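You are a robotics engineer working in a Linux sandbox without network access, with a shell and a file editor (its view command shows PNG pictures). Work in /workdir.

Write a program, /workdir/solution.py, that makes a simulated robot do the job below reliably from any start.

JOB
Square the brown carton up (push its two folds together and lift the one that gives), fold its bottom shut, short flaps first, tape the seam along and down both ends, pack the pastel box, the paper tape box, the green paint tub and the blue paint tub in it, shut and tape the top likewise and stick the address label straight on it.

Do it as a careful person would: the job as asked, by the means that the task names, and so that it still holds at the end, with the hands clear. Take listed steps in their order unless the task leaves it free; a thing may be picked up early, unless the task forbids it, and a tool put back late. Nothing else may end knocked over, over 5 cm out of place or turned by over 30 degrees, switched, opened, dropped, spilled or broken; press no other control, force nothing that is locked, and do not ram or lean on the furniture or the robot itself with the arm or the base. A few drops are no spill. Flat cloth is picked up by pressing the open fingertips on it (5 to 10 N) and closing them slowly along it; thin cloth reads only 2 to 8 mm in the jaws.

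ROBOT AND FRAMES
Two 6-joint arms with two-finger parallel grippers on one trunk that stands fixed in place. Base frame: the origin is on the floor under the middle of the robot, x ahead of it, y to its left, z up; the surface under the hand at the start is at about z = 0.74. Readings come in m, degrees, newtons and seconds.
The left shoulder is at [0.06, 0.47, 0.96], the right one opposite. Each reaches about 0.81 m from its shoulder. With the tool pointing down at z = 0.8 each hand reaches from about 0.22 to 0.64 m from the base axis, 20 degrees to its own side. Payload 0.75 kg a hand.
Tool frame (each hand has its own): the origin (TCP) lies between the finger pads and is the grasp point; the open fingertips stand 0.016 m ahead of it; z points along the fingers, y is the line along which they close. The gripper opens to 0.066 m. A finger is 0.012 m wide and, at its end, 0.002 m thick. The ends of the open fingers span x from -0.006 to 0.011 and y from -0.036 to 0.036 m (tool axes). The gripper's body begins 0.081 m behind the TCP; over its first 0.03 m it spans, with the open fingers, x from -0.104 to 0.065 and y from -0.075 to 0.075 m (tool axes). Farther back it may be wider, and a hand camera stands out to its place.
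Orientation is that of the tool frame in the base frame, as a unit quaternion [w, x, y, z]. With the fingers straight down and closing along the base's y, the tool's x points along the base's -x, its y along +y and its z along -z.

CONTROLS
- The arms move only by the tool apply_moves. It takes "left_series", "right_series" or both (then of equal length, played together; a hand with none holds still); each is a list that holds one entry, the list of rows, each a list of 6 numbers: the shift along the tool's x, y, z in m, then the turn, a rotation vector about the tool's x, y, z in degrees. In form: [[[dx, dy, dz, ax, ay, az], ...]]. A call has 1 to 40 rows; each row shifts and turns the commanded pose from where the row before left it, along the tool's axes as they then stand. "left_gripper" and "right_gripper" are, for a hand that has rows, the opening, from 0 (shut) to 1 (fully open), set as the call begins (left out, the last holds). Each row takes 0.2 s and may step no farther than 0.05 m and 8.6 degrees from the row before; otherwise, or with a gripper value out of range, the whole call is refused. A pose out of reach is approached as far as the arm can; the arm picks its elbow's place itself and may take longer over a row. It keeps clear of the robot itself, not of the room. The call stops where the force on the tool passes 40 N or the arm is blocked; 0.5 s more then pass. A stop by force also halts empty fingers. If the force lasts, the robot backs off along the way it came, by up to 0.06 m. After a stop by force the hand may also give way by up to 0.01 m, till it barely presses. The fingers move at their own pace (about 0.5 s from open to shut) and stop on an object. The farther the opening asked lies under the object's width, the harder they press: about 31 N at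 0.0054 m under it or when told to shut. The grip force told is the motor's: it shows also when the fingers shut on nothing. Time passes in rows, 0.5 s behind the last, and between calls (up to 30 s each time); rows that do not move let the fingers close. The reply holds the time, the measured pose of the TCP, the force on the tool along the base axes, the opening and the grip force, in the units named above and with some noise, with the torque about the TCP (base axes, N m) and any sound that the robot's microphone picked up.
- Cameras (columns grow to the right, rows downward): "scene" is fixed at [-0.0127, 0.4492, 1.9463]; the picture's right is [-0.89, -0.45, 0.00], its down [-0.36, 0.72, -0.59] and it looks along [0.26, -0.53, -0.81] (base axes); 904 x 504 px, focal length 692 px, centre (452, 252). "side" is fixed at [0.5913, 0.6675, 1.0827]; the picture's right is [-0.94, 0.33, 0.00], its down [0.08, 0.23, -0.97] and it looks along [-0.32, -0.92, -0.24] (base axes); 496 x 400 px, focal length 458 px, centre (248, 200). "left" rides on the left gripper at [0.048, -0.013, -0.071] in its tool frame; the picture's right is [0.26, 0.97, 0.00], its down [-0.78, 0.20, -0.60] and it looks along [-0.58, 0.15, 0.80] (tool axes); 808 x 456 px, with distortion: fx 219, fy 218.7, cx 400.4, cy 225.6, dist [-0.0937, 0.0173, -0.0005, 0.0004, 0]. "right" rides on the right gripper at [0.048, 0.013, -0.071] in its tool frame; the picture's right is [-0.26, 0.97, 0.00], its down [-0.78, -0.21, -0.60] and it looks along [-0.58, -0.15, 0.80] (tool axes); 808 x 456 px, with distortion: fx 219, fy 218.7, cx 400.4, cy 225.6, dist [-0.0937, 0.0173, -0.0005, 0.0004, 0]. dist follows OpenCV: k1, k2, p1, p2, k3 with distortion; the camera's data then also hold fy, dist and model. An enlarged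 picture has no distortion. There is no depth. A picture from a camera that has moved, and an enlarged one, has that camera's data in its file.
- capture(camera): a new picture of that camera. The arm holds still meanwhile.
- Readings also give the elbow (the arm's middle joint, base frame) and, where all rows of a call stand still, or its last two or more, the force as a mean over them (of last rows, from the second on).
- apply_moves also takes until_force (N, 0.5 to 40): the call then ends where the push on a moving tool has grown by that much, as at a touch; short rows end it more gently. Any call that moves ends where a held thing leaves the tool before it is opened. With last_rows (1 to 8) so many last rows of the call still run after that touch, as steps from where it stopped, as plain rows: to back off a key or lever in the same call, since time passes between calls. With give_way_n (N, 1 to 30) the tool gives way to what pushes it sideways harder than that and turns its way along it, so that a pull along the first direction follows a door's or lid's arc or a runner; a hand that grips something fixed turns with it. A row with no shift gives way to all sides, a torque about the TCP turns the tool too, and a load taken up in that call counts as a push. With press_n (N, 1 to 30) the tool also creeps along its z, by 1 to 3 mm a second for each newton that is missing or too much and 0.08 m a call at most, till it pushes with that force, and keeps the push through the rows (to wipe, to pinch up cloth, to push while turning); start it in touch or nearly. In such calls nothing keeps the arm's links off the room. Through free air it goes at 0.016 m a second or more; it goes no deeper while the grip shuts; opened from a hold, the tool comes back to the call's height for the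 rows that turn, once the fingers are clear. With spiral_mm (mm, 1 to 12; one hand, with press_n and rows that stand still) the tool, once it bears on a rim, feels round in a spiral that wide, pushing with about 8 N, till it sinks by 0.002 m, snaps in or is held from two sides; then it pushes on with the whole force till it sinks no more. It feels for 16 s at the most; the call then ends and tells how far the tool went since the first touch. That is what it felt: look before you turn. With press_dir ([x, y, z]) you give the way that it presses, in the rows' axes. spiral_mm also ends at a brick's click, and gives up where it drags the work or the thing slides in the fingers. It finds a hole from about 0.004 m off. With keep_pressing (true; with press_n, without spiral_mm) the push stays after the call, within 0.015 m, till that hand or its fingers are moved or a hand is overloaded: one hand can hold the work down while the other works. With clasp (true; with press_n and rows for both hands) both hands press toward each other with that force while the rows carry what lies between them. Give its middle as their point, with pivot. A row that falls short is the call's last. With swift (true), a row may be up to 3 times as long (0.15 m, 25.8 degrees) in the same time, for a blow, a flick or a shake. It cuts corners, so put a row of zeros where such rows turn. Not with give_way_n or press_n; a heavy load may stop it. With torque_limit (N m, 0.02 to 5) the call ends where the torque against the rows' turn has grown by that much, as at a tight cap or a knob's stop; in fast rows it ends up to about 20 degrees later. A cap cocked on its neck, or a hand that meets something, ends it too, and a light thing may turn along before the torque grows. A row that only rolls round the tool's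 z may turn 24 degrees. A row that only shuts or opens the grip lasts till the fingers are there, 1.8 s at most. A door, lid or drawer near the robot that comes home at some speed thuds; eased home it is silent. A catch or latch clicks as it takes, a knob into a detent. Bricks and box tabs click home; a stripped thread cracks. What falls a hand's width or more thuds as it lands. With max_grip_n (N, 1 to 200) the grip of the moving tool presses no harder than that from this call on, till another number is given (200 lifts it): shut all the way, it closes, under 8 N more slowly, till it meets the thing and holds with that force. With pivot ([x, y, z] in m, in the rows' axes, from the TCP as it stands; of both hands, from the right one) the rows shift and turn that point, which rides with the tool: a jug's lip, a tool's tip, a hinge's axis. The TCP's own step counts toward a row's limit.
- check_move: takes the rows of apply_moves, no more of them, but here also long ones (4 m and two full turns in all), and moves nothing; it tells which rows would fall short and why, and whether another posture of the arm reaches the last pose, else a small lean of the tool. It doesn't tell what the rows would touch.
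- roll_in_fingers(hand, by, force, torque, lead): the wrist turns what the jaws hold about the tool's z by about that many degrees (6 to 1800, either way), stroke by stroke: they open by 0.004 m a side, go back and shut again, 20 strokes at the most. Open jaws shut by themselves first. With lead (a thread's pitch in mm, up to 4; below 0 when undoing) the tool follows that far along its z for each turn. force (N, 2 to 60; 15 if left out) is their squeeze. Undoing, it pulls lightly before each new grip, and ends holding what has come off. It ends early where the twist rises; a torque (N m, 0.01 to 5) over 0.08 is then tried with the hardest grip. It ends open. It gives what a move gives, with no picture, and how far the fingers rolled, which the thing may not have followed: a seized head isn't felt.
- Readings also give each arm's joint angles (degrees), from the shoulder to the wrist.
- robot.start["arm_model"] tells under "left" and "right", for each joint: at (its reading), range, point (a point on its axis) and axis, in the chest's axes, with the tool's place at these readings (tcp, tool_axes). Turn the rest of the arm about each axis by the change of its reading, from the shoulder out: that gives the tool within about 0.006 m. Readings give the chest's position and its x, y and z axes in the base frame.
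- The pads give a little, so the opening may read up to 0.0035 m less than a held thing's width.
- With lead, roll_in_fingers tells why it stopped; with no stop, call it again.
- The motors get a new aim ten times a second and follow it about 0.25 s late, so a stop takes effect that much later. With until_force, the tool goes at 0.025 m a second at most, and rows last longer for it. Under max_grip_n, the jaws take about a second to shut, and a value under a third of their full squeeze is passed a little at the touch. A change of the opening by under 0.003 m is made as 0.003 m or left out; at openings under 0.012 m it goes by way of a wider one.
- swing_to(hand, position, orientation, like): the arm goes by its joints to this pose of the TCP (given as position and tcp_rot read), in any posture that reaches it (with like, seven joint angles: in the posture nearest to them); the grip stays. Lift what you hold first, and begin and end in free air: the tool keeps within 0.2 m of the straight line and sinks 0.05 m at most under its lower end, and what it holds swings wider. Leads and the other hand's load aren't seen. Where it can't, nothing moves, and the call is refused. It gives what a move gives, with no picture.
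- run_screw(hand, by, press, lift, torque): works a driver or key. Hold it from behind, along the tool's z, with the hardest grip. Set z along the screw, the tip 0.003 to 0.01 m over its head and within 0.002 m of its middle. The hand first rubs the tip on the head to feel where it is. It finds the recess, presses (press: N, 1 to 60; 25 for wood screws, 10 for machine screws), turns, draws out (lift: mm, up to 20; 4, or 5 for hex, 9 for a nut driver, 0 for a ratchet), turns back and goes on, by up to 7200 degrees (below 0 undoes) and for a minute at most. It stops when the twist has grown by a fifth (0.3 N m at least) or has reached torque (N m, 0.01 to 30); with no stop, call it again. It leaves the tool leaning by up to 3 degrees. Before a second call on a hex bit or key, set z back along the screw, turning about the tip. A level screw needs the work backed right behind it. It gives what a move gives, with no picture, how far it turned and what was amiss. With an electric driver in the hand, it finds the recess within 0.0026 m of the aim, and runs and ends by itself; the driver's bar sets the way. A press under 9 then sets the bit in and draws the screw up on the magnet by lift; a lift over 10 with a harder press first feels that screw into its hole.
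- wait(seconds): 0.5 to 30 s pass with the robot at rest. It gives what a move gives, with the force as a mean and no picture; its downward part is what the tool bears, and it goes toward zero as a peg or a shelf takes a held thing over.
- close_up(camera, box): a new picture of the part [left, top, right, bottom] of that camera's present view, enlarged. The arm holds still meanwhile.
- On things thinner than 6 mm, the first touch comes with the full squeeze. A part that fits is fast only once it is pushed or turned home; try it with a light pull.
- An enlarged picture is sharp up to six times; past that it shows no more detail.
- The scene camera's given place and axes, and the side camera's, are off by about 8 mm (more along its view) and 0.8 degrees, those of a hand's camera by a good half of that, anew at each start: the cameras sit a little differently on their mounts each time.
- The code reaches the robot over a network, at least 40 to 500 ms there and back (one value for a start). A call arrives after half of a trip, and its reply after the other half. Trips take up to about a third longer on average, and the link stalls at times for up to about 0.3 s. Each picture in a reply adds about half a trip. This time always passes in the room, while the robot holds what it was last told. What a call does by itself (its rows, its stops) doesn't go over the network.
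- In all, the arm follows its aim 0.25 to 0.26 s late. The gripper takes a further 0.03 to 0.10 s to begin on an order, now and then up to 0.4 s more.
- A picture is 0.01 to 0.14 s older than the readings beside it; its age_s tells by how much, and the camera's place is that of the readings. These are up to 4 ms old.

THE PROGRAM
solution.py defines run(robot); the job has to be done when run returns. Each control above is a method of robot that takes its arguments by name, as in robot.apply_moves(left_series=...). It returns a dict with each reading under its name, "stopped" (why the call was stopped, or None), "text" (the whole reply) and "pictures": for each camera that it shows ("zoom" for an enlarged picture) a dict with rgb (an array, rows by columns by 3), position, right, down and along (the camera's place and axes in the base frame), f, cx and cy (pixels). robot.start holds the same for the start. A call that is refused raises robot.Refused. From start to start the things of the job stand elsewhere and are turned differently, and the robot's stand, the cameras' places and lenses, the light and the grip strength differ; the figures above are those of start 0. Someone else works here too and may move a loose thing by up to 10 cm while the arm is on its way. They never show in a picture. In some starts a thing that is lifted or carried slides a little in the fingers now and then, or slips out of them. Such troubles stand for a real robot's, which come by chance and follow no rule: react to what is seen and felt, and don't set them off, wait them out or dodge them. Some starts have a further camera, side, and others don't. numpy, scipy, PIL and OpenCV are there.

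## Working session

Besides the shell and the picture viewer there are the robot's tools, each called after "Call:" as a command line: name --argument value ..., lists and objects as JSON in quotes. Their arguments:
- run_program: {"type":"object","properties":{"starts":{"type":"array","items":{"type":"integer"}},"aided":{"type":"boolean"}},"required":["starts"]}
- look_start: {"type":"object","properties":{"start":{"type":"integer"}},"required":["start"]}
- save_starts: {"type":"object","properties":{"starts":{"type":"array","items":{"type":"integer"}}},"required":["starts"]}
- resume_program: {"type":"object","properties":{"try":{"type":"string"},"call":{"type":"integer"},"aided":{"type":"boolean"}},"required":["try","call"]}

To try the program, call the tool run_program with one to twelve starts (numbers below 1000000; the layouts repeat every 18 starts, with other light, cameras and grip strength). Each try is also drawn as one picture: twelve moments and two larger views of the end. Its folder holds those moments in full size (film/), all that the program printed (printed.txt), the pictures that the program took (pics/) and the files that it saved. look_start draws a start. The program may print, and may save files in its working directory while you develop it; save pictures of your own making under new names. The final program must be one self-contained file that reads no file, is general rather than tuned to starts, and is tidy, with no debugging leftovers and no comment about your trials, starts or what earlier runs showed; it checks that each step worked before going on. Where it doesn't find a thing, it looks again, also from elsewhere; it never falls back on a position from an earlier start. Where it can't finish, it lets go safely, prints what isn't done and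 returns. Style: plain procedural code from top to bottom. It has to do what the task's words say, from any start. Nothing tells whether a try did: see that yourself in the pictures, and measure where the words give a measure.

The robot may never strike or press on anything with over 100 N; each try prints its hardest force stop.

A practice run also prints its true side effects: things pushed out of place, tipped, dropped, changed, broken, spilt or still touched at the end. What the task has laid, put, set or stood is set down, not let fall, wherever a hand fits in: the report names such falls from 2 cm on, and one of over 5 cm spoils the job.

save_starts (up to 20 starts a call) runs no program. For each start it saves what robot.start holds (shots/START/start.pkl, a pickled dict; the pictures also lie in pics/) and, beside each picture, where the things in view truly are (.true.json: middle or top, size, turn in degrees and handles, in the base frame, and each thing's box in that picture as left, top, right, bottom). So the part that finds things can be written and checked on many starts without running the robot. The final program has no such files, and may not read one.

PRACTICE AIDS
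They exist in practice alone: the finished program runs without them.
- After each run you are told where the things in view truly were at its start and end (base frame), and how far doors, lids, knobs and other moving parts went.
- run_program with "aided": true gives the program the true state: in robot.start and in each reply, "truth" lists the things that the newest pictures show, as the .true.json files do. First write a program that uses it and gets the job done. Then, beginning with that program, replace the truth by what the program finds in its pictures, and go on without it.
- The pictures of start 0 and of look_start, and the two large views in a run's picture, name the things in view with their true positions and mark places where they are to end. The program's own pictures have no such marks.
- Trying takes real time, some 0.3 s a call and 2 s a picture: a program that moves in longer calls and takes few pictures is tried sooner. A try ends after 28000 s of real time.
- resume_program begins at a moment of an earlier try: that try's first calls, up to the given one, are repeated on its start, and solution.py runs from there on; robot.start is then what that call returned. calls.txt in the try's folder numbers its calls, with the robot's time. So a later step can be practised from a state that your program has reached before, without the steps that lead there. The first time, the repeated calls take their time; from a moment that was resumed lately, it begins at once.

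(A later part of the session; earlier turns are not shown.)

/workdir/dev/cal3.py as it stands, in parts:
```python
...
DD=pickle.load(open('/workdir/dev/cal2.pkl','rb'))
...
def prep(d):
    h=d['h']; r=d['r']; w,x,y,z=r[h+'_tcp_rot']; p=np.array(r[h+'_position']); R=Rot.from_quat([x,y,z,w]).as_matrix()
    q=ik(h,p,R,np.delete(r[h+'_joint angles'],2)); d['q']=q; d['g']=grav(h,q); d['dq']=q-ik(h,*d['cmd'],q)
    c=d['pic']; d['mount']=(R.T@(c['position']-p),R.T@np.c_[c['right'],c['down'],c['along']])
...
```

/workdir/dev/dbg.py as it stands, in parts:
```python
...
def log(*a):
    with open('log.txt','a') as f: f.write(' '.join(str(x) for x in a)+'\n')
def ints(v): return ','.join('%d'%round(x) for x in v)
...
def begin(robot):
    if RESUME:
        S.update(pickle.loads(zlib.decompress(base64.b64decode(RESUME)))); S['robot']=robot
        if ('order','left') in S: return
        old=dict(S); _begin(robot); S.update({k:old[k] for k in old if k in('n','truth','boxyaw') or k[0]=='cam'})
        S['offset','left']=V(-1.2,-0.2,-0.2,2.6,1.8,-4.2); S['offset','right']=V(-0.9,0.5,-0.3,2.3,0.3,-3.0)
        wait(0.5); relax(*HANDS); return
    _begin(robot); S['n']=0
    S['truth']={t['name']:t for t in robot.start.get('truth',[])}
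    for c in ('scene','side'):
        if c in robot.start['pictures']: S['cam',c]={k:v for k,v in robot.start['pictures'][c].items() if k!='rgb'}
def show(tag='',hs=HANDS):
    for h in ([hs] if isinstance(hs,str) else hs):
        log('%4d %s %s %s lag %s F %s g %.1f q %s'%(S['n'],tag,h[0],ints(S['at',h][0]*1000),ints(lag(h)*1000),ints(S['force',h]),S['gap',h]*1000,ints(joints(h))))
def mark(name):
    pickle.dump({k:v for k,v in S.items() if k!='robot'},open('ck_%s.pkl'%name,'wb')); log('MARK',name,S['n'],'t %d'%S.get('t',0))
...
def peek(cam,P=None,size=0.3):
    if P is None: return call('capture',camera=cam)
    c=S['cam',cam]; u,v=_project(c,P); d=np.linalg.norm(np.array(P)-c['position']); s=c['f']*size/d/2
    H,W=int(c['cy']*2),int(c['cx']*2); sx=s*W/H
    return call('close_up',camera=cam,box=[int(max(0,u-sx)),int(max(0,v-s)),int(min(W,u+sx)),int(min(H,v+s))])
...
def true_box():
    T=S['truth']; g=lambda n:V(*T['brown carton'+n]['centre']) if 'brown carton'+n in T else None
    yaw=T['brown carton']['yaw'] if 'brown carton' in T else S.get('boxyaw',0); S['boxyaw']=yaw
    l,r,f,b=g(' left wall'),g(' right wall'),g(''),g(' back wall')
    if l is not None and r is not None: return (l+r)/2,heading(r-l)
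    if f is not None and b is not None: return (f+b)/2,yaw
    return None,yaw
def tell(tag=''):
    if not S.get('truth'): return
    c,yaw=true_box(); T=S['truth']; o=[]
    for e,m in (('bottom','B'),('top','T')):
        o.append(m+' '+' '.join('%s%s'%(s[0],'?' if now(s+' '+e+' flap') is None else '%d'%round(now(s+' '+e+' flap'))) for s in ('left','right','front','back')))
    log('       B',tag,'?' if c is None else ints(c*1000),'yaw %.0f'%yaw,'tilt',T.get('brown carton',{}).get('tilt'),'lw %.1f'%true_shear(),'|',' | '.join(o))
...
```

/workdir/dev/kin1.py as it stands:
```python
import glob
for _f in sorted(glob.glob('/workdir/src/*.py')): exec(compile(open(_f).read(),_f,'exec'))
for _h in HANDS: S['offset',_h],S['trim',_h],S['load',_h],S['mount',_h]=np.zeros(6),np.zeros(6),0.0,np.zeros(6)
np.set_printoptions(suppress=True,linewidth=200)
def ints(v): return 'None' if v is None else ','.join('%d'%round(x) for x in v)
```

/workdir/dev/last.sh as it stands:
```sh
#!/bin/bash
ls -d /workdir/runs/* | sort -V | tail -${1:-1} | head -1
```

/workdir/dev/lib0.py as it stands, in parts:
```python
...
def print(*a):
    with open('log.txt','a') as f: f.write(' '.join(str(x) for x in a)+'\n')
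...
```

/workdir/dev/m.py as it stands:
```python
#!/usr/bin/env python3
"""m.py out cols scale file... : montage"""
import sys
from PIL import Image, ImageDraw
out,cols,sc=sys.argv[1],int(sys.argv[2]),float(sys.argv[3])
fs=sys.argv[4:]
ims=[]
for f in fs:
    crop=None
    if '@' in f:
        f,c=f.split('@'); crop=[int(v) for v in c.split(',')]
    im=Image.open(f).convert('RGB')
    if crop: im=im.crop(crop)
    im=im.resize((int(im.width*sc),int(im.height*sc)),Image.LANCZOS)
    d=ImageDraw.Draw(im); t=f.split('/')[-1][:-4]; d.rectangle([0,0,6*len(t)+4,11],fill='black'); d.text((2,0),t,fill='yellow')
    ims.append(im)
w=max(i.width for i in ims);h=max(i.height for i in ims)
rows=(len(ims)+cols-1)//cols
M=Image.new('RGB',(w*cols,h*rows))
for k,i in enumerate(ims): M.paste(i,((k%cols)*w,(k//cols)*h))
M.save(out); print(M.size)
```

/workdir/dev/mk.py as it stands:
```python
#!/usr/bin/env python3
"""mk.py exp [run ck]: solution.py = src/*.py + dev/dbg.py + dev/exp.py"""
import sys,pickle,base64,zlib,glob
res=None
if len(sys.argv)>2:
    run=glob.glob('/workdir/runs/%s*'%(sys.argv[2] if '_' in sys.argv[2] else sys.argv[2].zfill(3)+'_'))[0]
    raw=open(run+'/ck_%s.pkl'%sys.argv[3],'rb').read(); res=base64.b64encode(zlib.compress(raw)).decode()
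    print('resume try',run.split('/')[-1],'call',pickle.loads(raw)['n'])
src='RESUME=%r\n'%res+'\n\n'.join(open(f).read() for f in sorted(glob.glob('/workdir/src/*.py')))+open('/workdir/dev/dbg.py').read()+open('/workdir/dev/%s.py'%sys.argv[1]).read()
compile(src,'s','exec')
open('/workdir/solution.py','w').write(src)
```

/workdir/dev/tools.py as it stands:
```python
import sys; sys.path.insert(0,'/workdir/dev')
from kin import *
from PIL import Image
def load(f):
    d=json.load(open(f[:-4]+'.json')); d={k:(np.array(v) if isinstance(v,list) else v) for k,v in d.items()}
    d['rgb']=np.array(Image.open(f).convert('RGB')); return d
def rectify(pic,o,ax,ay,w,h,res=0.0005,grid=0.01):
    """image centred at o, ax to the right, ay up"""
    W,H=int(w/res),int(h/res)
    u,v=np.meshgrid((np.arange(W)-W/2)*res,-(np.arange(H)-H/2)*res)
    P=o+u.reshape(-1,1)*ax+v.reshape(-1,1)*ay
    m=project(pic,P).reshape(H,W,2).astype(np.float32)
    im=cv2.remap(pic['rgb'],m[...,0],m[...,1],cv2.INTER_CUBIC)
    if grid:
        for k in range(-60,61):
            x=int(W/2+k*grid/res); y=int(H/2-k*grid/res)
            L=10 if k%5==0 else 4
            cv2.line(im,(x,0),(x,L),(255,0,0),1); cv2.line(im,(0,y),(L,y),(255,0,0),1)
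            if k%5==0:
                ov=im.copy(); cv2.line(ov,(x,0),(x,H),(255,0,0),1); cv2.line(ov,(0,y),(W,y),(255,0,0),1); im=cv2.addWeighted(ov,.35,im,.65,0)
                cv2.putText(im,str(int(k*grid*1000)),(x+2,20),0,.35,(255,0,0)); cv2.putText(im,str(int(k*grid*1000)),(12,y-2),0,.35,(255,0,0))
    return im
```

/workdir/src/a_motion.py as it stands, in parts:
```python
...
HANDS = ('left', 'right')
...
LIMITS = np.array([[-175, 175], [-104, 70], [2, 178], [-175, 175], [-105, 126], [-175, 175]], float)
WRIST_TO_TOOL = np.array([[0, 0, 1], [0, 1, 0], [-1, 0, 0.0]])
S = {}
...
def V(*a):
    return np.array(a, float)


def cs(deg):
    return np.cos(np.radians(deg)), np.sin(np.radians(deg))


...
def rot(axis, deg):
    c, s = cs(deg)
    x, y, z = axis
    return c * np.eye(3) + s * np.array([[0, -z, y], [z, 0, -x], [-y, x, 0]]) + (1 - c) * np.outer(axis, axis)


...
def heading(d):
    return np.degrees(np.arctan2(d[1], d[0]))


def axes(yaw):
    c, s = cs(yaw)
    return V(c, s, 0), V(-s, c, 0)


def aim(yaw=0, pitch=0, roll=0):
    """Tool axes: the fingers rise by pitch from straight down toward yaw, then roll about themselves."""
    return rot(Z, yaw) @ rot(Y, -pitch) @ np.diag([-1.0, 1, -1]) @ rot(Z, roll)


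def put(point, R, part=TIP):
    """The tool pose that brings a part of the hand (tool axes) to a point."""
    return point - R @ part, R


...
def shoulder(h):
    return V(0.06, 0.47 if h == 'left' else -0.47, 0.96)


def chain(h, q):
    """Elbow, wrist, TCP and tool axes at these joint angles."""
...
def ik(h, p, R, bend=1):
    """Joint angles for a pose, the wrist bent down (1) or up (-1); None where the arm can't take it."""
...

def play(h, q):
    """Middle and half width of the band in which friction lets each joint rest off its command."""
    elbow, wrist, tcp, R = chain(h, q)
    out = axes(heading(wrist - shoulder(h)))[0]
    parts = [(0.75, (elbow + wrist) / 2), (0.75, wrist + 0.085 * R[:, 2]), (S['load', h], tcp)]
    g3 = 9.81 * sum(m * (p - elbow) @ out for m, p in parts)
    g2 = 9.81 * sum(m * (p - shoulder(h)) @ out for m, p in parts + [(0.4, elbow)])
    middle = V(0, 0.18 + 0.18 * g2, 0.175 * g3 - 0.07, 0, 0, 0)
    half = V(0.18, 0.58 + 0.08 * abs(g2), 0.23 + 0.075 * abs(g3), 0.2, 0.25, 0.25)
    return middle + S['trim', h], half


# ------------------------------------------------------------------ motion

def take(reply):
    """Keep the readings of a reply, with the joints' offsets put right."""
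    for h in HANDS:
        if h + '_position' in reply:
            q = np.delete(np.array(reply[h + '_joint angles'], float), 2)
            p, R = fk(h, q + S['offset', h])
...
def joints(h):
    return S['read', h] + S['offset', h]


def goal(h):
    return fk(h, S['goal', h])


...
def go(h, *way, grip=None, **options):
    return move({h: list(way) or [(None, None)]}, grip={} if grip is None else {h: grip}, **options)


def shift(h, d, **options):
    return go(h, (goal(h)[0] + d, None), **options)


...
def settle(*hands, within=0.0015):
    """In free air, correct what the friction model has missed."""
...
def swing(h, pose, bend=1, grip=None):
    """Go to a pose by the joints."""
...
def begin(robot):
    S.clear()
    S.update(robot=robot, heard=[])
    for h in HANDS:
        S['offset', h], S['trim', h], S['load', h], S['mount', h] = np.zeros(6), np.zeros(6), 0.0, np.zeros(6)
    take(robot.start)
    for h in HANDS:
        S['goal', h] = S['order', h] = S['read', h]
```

```bash
cd /workdir; d=$(dev/last.sh); cat $d/log.txt | cut -c1-130; python3 dev/m.py pics/a.png 4 0.55 $(ls $d/pics/*zoom.png | tail -12)
```

```text
       gun in tool 45,-17,42 tilt 40 [0.813, 1.054]
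model 35,-15,42
 179 hold 0.004 l 305,-120,939 lag 0,-3,12 F -6,7,2 g 66.1 q 56,41,67,56,49,-81
[ 0.06 -0.46 -0.73  0.38  0.29  0.66]
       B  330,-111,861 yaw -17 tilt 90 lw 87.2 | B l101 r99 f82 b74 | T l? r? f2 b?
 180 hold 0.01 l 305,-121,933 lag 0,-4,12 F 2,-3,5 g 66.1 q 56,41,68,57,48,-82
[ 0.16 -0.6  -0.42  0.86 -0.34  0.38]
       B  330,-111,861 yaw -17 tilt 90 lw 87.2 | B l101 r99 f88 b79 | T l? r? f2 b?
 181 hold 0.016 l 305,-121,931 lag 0,-4,16 F 2,-4,6 g 65.7 q 56,41,68,58,47,-83
[ 0.06 -0.86 -0.48  1.04 -0.09  0.3 ]
       B  330,-111,861 yaw -17 tilt 90 lw 87.2 | B l101 r99 f91 b81 | T l? r? f1 b?
 183  r 543,-176,1115 lag 3,-1,-8 F 26,9,8 g 21.7 q 18,38,32,39,94,-40
       gun in tool 44,-15,41 tilt 91 [0.898, 1.229]
[-0.1   0.57 -0.37 -0.43  0.16 -0.04]
 189 to 130 -45 110 r 550,-177,1040 lag -1,0,-1 F -12,-5,-11 g 21.7 q 17,36,50,43,84,-49
       gun in tool 44,-16,41 tilt 91 [0.813, 1.145]
MARK a 189 t 468
 190 to 118 -45 110 r 538,-174,1041 lag -1,0,0 F -11,-2,-10 g 21.7 q 18,34,54,43,83,-50
 191 to 112 -45 110 r 535,-175,1041 lag 2,-2,1 F 9,2,-4 g 21.7 q 18,32,57,43,82,-52
 192 to 106 -45 110 r 530,-175,1042 lag 2,-5,2 F 7,0,-5 g 21.7 q 18,31,59,43,80,-52
 193 to 100 -45 110 r 526,-175,1041 lag 4,-6,0 F 1,-2,-6 g 21.7 q 18,30,61,43,79,-53
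       gun in tool 44,-17,41 tilt 91 [0.814, 1.145]
       B  330,-110,861 yaw -17 tilt 90 lw 87.2 | B l101 r99 f91 b81 | T l? r? f1 b?
 194 to 100 -25 110 r 526,-174,1062 lag 5,-5,1 F 5,1,-3 g 21.7 q 19,30,56,42,83,-50
 195 to 100 -5 110 r 525,-174,1081 lag 3,-5,1 F 2,-1,-7 g 21.7 q 19,30,52,42,86,-47
 197 >> apply_moves  heard: rip
 197 to 94 10 104 r 501,-167,1109 lag 3,-5,4 F -5,-3,-10 g 21.7 q 21,23,59,38,81,-48
 199 to 85 6 90 r 449,-152,1121 lag 4,-6,5 F -3,-6,-9 g 22.0 q 29,8,78,28,65,-51
 200 to 50 6 82 r 390,-132,1124 lag 4,-5,5 F 9,0,2 g 22.8 q 40,-2,90,18,55,-43
       B  314,-98,861 yaw -17 tilt 90 lw 89.3 | B l101 r99 f90 b76 | T l? r? f-1 b?
       gun in tool 45,-22,39 tilt 91 [0.905, 1.236]
MARK b 202 t 489
 203 side l 324,-51,932 lag -4,-5,15 F -5,2,6 g 65.7 q 50,33,83,63,50,-96
       B  322,-9,861 yaw -24 tilt 90 lw 87.2 | B l101 r99 f88 b72 | T l? r? f-2 b?
 204 >> apply_moves  heard: snap
 204 to 0 6 76 r 315,-108,1121 lag -3,-1,3 F 0,0,-6 g 21.7 q 54,-10,99,3,48,-25
 205 to -50 6 66 r 233,-83,1111 lag -3,-1,-2 F 0,3,-3 g 21.7 q 74,-13,105,-25,48,3
 206 to -95 6 50 r 142,-56,1091 lag -2,-2,-2 F 1,-2,-7 g 21.7 q 98,-6,106,-53,62,30
       gun in tool 49,-17,41 tilt 89 [0.892, 1.212]
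       B  322,-9,861 yaw -24 tilt 90 lw 87.2 | B l101 r99 f87 b71 | T l? r? f-2 b?
MARK c 207 t 507
 208 to -110 -2 30 r 77,-38,1037 lag -2,-3,-4 F 4,-8,-8 g 21.7 q 113,9,106,-70,76,43
 210 to -110 -30 25 r 67,-34,996 lag -2,-3,-3 F 2,-1,-7 g 21.7 q 115,16,108,-73,78,49
 211 to -110 -70 25 r 67,-35,956 lag -1,-3,-3 F 1,-3,-7 g 21.7 q 115,21,110,-75,76,56
       B  322,-9,861 yaw -24 tilt 90 lw 87.2 | B l101 r99 f87 b71 | T l? r? f-2 b?
MARK d 212 t 518
 213 to -110 -70 35 r 87,-41,983 lag -3,-3,-3 F -2,3,-7 g 21.7 q 110,11,112,-71,68,54
 214 to -110 -70 42 r 104,-46,1000 lag -4,-2,-2 F -4,4,-4 g 21.7 q 107,6,114,-67,63,51
 215 to -110 -70 48 r 120,-50,1013 lag -4,-2,-1 F -1,3,-5 g 21.7 q 103,1,115,-63,58,48
 216 to -110 -70 54 r 138,-56,1022 lag -4,-2,-2 F 0,-2,-7 g 21.7 q 98,-3,116,-57,52,43
 217 to -110 -70 60 r 158,-62,1030 lag -3,-3,-1 F 0,2,-4 g 21.7 q 92,-7,116,-50,47,36
       B  322,-9,861 yaw -24 tilt 90 lw 87.2 | B l101 r99 f87 b71 | T l? r? f-2 b?
 219 to -150 -60 50 r 89,-40,1026 lag -2,-2,-1 F 1,0,-5 g 21.7 q 107,2,109,-58,62,46
MARK e 221 t 534
(1988, 831)
```

View /workdir/pics/a.png

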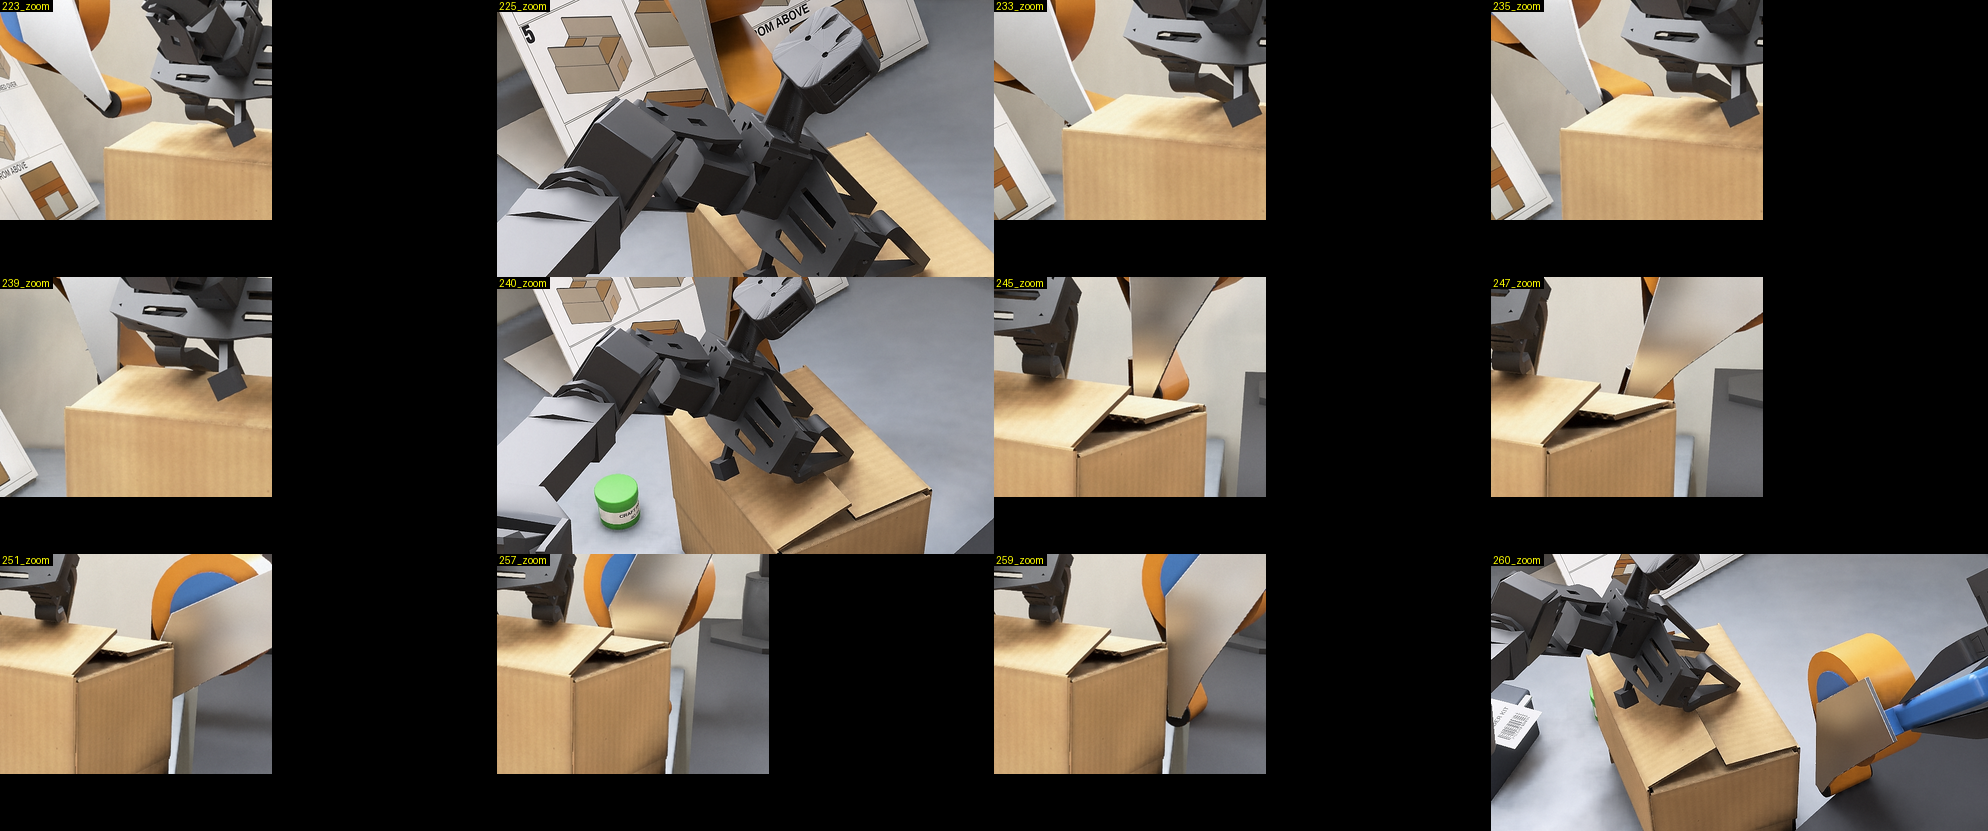

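```bash
cd /workdir
cd dev; cat > cal5.py <<'E'
from vis0 import *
exec(open('cal3.py').read().split('for run,D')[0].split('import *')[1])
A=[]
for run,D in DD.items():
  for d in D:
    prep(d); h=d['h']; qc=ik(h,*d['cmd'],d['q']); q0=ik(h,d['cmd'][0]-d['dv'],d['cmd'][1],d['q']); A.append((qc-q0,d['g'],d['dq']))
mv,g,dq=np.array(A).transpose(1,0,2)
for j in range(6):
    i=np.abs(mv[:,j])>(2.5 if j in(1,2) else 0.7); s=np.sign(mv[i,j]); M=np.c_[np.ones(i.sum()),g[i,j],-s,-s*np.abs(g[i,j])]
    if j in (0,5): M=M[:,[0,2]]
    k=np.linalg.lstsq(M,dq[i,j],rcond=None)[0]; print(j,i.sum(),k.round(2),'res %.2f'%np.std(dq[i,j]-M@k),'g range',g[:,j].min().round(2),g[:,j].max().round(2))
E
python3 cal5.py
```

```text
0 76 [0.02 0.17] res 0.11 g range -0.0 0.0
1 47 [0.11 0.19 0.56 0.08] res 0.12 g range 1.39 7.8
2 53 [-0.2   0.2   0.65 -0.06] res 0.19 g range 2.82 3.58
3 33 [-0.12  0.17  0.02  0.62] res 0.21 g range -0.46 0.38
4 81 [-0.    0.12  0.29 -0.41] res 0.18 g range -0.24 0.36
5 76 [0.05 0.19] res 0.24 g range -0.03 0.03
```

```bash
cd /workdir; python3 - <<'E'
s=open('src/a_motion.py').read()
a=s.index('def play('); b=s.index('# ------------------------------------------------------------------ motion')
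s=s[:a]+'''def play(h, q):
    """Middle and half width of the band in which sag and friction let each joint rest off its command."""
    elbow, wrist, tcp, R = chain(h, q)
    s = -1 if h == 'left' else 1
    out, side = axes(heading(wrist - shoulder(h)))
    parts = [(0.75, (elbow + wrist) / 2), (0.75, wrist + 0.085 * R[:, 2])]
    g3 = 9.81 * sum(m * (p - elbow) @ out for m, p in parts)
    g2 = 9.81 * sum(m * (p - shoulder(h)) @ out for m, p in parts + [(0.4, elbow)])
    forearm = (wrist - elbow) / 0.3
    hinges = [(s * Z, shoulder(h)), (side, shoulder(h)), (side, elbow), (s * forearm, wrist),
              (rot(forearm, s * q[3]) @ side, wrist), (s * R[:, 2], wrist)]
    force = -S['push', h] - 9.81 * S['load', h] * Z
    torque = np.array([axis @ np.cross(tcp - p, force) for axis, p in hinges])
    middle = V(0, 0.13 + 0.19 * g2, 0.175 * g3 - 0.07, 0, 0, 0) + GIVE * torque
    half = V(0.18, 0.58 + 0.08 * abs(g2 + torque[1]), 0.23 + 0.075 * abs(g3 + torque[2]), 0.2, 0.25, 0.2)
    return middle + S['trim', h], half


'''+s[b:]
s=s.replace("WRIST_TO_TOOL =","GIVE = np.array([0.57, 0.22, 0.22, 0.9, 0.9, 0.0])\nWRIST_TO_TOOL =",1)
s=s.replace("        S['offset', h], S['trim', h], S['load', h], S['mount', h] = np.zeros(6), np.zeros(6), 0.0, np.zeros(6)\n","        S['offset', h], S['trim', h], S['mount', h] = np.zeros((3, 6))\n        S['load', h], S['push', h] = 0.0, np.zeros(3)\n")
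open('src/a_motion.py','w').write(s)
s=open('dev/dbg.py').read()
s=s.replace("        if ('order','left') in S: return\n","        for h in HANDS: S.setdefault(('push',h),np.zeros(3))\n        if ('order','left') in S: return\n")
open('dev/dbg.py','w').write(s)
s=open('dev/kin1.py').read()
s=s.replace("np.set_print","for _h in HANDS: S['push',_h]=np.zeros(3)\nnp.set_print")
open('dev/kin1.py','w').write(s)
E
cat > dev/f2.py <<'E'
ROLLER=V(0.1415,-0.051,0.0); GRIP=V(-0.060,-0.015,-0.006)
def gun_R(dyaw,beta):
    d=axes(dyaw)[0]; c,s=cs(beta); x=-d*c-Z*s; y=-d*s+Z*c; return np.c_[x,y,np.cross(x,y)]
def tool_for(roller,G,gam=50): return roller+G@(GRIP-ROLLER), G@aim(0,gam,180)
def inhand():
    p,Rt=S['at','right']; t=S['truth'].get('blue tape gun')
    if t: log('       gun in tool',ints(Rt.T@(V(*t['centre'])-p)*1000),'tilt',t['tilt'],t['foot_top_z'])
def run(robot):
    begin(robot); S['load','right']=0.35
    shift('left',0.09*Z,step=0.01); tell('off')
    c,yaw=true_box(); u,v=axes(yaw); LOW=V(0.010,0,0.016); top=c+0.0523*Z
    RH=aim(yaw,40)
    swing('left',put(top-0.06*u+0.08*Z,RH,LOW)); settle('left')
    go('left',put(top-0.06*u,RH,LOW),step=0.008,hold=2); show('down','left'); tell()
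    S['push','left']=-10*Z; go('left',hold=3); show('push','left'); log((joints('left')-S['goal','left']).round(2)); tell()
    c,yaw=true_box(); u,v=axes(yaw); top=c+0.0523*Z
    def at(pu,pz,be,pv=0): return tool_for(top+pu*u+pv*v+pz*Z,gun_R(yaw+180,be))
    def to(*W,**k):
        S['heard']=[]; go('right',*[at(*w) for w in W],step=0.005,turn=2,**k); show('to %d %d %d'%(W[-1][0]*1000,W[-1][1]*1000,W[-1][2]),'right')
    swing('right',at(0.13,0.05,100,-0.13)); go('right',at(0.135,0.03,105))
    to((0.13,-0.045,110)); settle('right'); inhand()
    mark('a')
    for pu in np.arange(0.108,0.075,-0.006):
        to((pu,-0.045,110))
        if S['heard'] or S['gap','right']>0.0223: break
    inhand(); tell()
    to((pu,-0.025,110)); to((pu,-0.005,110)); peek('side',top+0.1*u,0.15)
    to((pu+0.004,0.004,108),(0.096,0.010,104)); peek('side',top+0.1*u,0.15)
    S['push','right']=-4*Z
    to((0.085,0.012,90)); to((0.04,0.012,82)); peek('side',top+0.08*u,0.15); peek('scene',top+0.05*u,0.25); tell(); inhand()
    mark('b')
    S['push','left']=0*Z; shift('left',0.04*Z,step=0.008); tell('holder off')
    RS=aim(yaw-90,50)
    go('left',(goal('left')[0]+0.1*v-0.02*u,None)); swing('left',put(top+0.09*v+0.04*Z,RS,LOW)); go('left',put(top+0.056*v+0.012*Z,RS,LOW)); settle('left')
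    go('left',put(top+0.056*v,RS,LOW),step=0.005); S['push','left']=-10*Z; go('left',hold=3); show('side','left'); tell()
    to((0.0,0.012,76)); to((-0.05,0.012,66)); to((-0.095,0.012,50)); peek('side',top-0.08*u,0.15); inhand(); tell()
    mark('c')
    S['push','right']=3*(u-Z); to((-0.108,0.010,40),(-0.1156,0.0,30)); peek('side',top-0.1*u,0.15)
    S['push','right']=5*u; to((-0.1136,-0.03,25)); to((-0.1136,-0.07,25)); peek('side',top-0.1*u-0.03*Z,0.2); tell()
    mark('d')
    for be in (35,42,48,54,60):
        to((-0.1136,-0.07,be))
        if 'snap' in S['heard']: break
    peek('side',top-0.1*u-0.03*Z,0.2); tell()
    S['push','right']=0*u; to((-0.15,-0.06,50)); peek('side',top-0.1*u-0.03*Z,0.2); peek('scene',c,0.3)
    mark('e')
E
python3 dev/mk.py f2 50 b
```

```text
resume try 050_start7 call 178
```

Call:
resume_program --try "050_start7" --call 178 --aided true

```text
start 7: the program ran to its end; ended at 557 s after 49 calls; force stops 0; side effects: kit carton front bottom is still touched; kit gun is still touched; kit paint blue is still touched; kit pastels is still touched; picture: runs/052_start7/film.png
truly, at the start (base frame, m): brown carton middle [0.351, -0.136, 0.742], turned -66.0 degrees; pastel box middle [0.305, 0.077, 0.75], turned -4.0 degrees; brown carton inside top [0.311, -0.154, 0.813], turned -66.0 degrees; paper tape box middle [0.4, 0.196, 0.755], turned -26.0 degrees; green paint tub middle [0.51, -0.047, 0.76], turned -75.0 degrees; blue paint tub middle [0.429, 0.042, 0.76], turned 22.0 degrees; address label middle [0.535, 0.093, 0.815], turned -66.0 degrees; brown carton back wall middle [0.407, -0.264, 0.751], turned to 178.0 degrees (shut 90.0, open 0.0); brown carton back top flap middle [0.486, -0.23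, 0.751], turned to 0.0 degrees (shut 90.0, open 0.0); brown carton back bottom flap middle [0.328, -0.299, 0.751], turned to 0.0 degrees (shut 90.0, open 0.0); brown carton front top flap middle [0.431, -0.102, 0.742], turned to 0.0 degrees (shut 90.0, open 0.0); brown carton left wall middle [0.339, -0.108, 0.748], turned to 2.0 degrees (shut 90.0, open 0.0); brown carton front bottom flap middle [0.272, -0.17, 0.742], turned to 0.0 degrees (shut 90.0, open 0.0); brown carton left top flap middle [0.415, -0.076, 0.748], turned to 0.0 degrees (shut 90.0, open 0.0); blue tape gun middle [0.437, -0.494, 0.769], turned 4.0 degrees; brown carton left bottom flap middle [0.264, -0.141, 0.748], turned to 0.0 degrees (shut 90.0, open 0.0)
truly, at the end (base frame, m): brown carton middle [0.335, 0.006, 0.861], turned 10.0 degrees; pastel box middle [0.065, 0.208, 0.843], turned -91.0 degrees; brown carton inside top [0.322, 0.077, 0.906], turned 10.0 degrees; paper tape box middle [0.403, 0.204, 0.755], turned -28.0 degrees; green paint tub middle [0.51, -0.047, 0.76], turned -75.0 degrees; blue paint tub middle [0.067, 0.115, 0.853], turned -19.0 degrees; address label middle [0.535, 0.093, 0.815], turned -66.0 degrees; brown carton front bottom flap middle [0.329, 0.039, 0.925], turned to 69.3 degrees (shut 90.0, open 0.0); blue tape gun middle [0.142, 0.031, 0.994], turned -50.0 degrees; brown carton right bottom flap middle [0.387, 0.089, 0.903], turned to 98.8 degrees (shut 90.0, open 0.0); brown carton left bottom flap middle [0.256, 0.065, 0.902], turned to 100.7 degrees (shut 90.0, open 0.0); brown carton back bottom flap middle [0.314, 0.122, 0.936], turned to 47.5 degrees (shut 90.0, open 0.0); brown carton right wall middle [0.422, 0.095, 0.861], turned to 89.9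 degrees (shut 90.0, open 0.0); brown carton front top flap middle [0.335, 0.007, 0.775], turned to 1.3 degrees (shut 90.0, open 0.0); brown carton left wall middle [0.222, 0.059, 0.861], turned to 89.9 degrees (shut 90.0, open 0.0); brown carton back wall middle [0.309, 0.148, 0.861], turned to 90.1 degrees (shut 90.0, open 0.0)
truly, parts that move: brown carton back wall turns from 90 (shut) to 0 (open) degrees: 178 at the start, 87.3 to 178 on the way, 90.1 at the end; brown carton back top flap turns from 90 (shut) to 0 (open) degrees: 0 at the start, 0 to 0 on the way, 0 at the end; brown carton back bottom flap turns from 90 (shut) to 0 (open) degrees: 0 at the start, 0 to 83.5 on the way, 47.5 at the end; brown carton front top flap turns from 90 (shut) to 0 (open) degrees: 0 at the start, 0 to 5.9 on the way, 1.3 at the end; brown carton left wall turns from 90 (shut) to 0 (open) degrees: 2 at the start, 2 to 92.7 on the way, 89.9 at the end; brown carton front bottom flap turns from 90 (shut) to 0 (open) degrees: 0 at the start, 0 to 90.7 on the way, 69.3 at the end; brown carton left top flap turns from 90 (shut) to 0 (open) degrees: 0 at the start, 0 to 0 on the way, 0 at the end; brown carton left bottom flap turns from 90 (shut) to 0 (open) degrees: 0 at the start, 0 to 101.1 on the way, 100.7 at the end
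```

```bash
cd /workdir; d=$(dev/last.sh); cat $d/log.txt | cut -c1-130; python3 dev/m.py pics/a.png 4 0.55 $(ls $d/pics/*zoom.png | tail -10)
```

```text
       B off 330,-106,861 yaw -18 tilt 90 lw 87.2 | B l101 r99 f51 b49 | T l0 r? f? b?
 184 down l 271,-85,935 lag 1,1,3 F 1,-4,3 g 66.1 q 80,38,66,-41,62,77
       B  330,-54,861 yaw -29 tilt 90 lw 87.2 | B l101 r99 f87 b49 | T l? r? f3 b?
 185 push l 270,-84,932 lag 0,2,0 F 2,-2,6 g 65.7 q 80,38,66,-40,62,77
[-0.05 -0.11  0.04  0.46  0.22 -0.43]
       B  328,-54,861 yaw -30 tilt 90 lw 87.2 | B l101 r99 f90 b49 | T l? r? f2 b?
 188 to 130 -45 110 r 533,-163,1043 lag 0,1,-3 F -2,1,-6 g 21.7 q 20,26,67,41,69,-42
       gun in tool 44,-15,41 tilt 91 [0.817, 1.149]
MARK a 191 t 480
 192 >> apply_moves  heard: rip
 192 to 108 -45 110 r 516,-156,1045 lag 3,-4,0 F 15,4,0 g 21.7 q 22,23,72,41,66,-42
       gun in tool 45,-15,40 tilt 91 [0.818, 1.15]
       B  328,-53,861 yaw -29 tilt 90 lw 87.2 | B l101 r99 f91 b49 | T l? r? f2 b?
 193 to 108 -25 110 r 516,-156,1064 lag 2,-3,-1 F 16,5,2 g 21.7 q 22,23,68,40,69,-40
 194 to 108 -5 110 r 516,-156,1082 lag 2,-4,-4 F 12,3,-1 g 21.7 q 22,23,65,39,72,-37
 196 to 96 10 104 r 486,-139,1111 lag 0,-2,1 F -1,-2,-6 g 21.7 q 27,17,68,33,68,-33
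 198 to 85 12 90 r 441,-116,1124 lag 5,-7,-3 F 4,-2,-3 g 21.7 q 38,8,77,15,59,-27
 199 to 40 12 82 r 386,-84,1128 lag 14,-12,-2 F 10,1,0 g 22.8 q 51,3,82,-3,54,-14
       B  316,-50,861 yaw -27 tilt 90 lw 92.7 | B l101 r100 f91 b49 | T l? r? f6 b?
       gun in tool 44,-22,39 tilt 91 [0.909, 1.24]
MARK b 201 t 497
 202 >> apply_moves  heard: snap
       B holder off 284,14,861 yaw -3 tilt 90 lw 87.2 | B l101 r99 f54 b49 | T l? r? f0 b?
 209 side l 358,0,935 lag 0,0,3 F 4,-3,11 g 66.1 q 42,36,76,55,68,-99
       B  322,76,862 yaw 11 tilt 90 lw 89.8 | B l101 r99 f69 b48 | T l? r? f2 b?
 210 to 0 12 76 r 315,-42,1122 lag -3,0,-8 F 1,0,-4 g 21.7 q 64,3,84,-16,56,4
 211 to -50 12 66 r 241,0,1116 lag -4,-1,-8 F 0,4,-2 g 21.7 q 80,7,81,-34,63,20
 212 to -95 12 50 r 158,46,1097 lag -1,-3,-6 F -2,11,4 g 21.7 q 96,20,71,-52,77,27
       gun in tool 50,-18,39 tilt 85 [0.903, 1.221]
       B  322,76,861 yaw 10 tilt 90 lw 89.8 | B l101 r99 f69 b48 | T l? r? f2 b?
MARK c 213 t 530
 214 to -115 0 30 r 106,81,1044 lag 11,-6,-2 F -3,10,1 g 21.7 q 105,38,60,-67,89,26
 216 to -113 -30 25 r 101,85,1010 lag 14,-6,9 F 0,-1,1 g 22.4 q 106,42,61,-72,90,29
 217 to -113 -70 25 r 99,85,957 lag 13,-6,-4 F -5,16,-6 g 22.0 q 106,46,64,-70,88,37
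       B  322,77,861 yaw 10 tilt 90 lw 89.9 | B l101 r99 f69 b48 | T l? r? f1 b?
MARK d 218 t 541
 219 to -113 -70 35 r 119,73,986 lag 13,-7,-2 F 3,-9,-7 g 22.0 q 103,37,71,-65,82,40
 220 to -113 -70 42 r 135,63,1004 lag 13,-7,-1 F 1,-5,-7 g 22.0 q 100,31,75,-61,77,41
 221 to -113 -70 48 r 146,56,1016 lag 8,-6,-1 F -1,-1,-6 g 22.0 q 98,26,78,-57,72,41
 222 to -113 -70 54 r 164,45,1026 lag 10,-7,-2 F -2,-2,-5 g 22.0 q 95,21,82,-53,68,40
 223 to -113 -70 60 r 182,36,1034 lag 10,-6,-2 F 0,-4,-6 g 21.7 q 91,17,85,-48,63,39
       B  322,77,861 yaw 10 tilt 90 lw 89.9 | B l101 r99 f69 b48 | T l? r? f1 b?
 225 to -150 -60 50 r 109,75,1029 lag -3,-2,-1 F -2,1,-4 g 21.7 q 102,29,70,-54,76,38
MARK e 227 t 557
(1988, 831)
```

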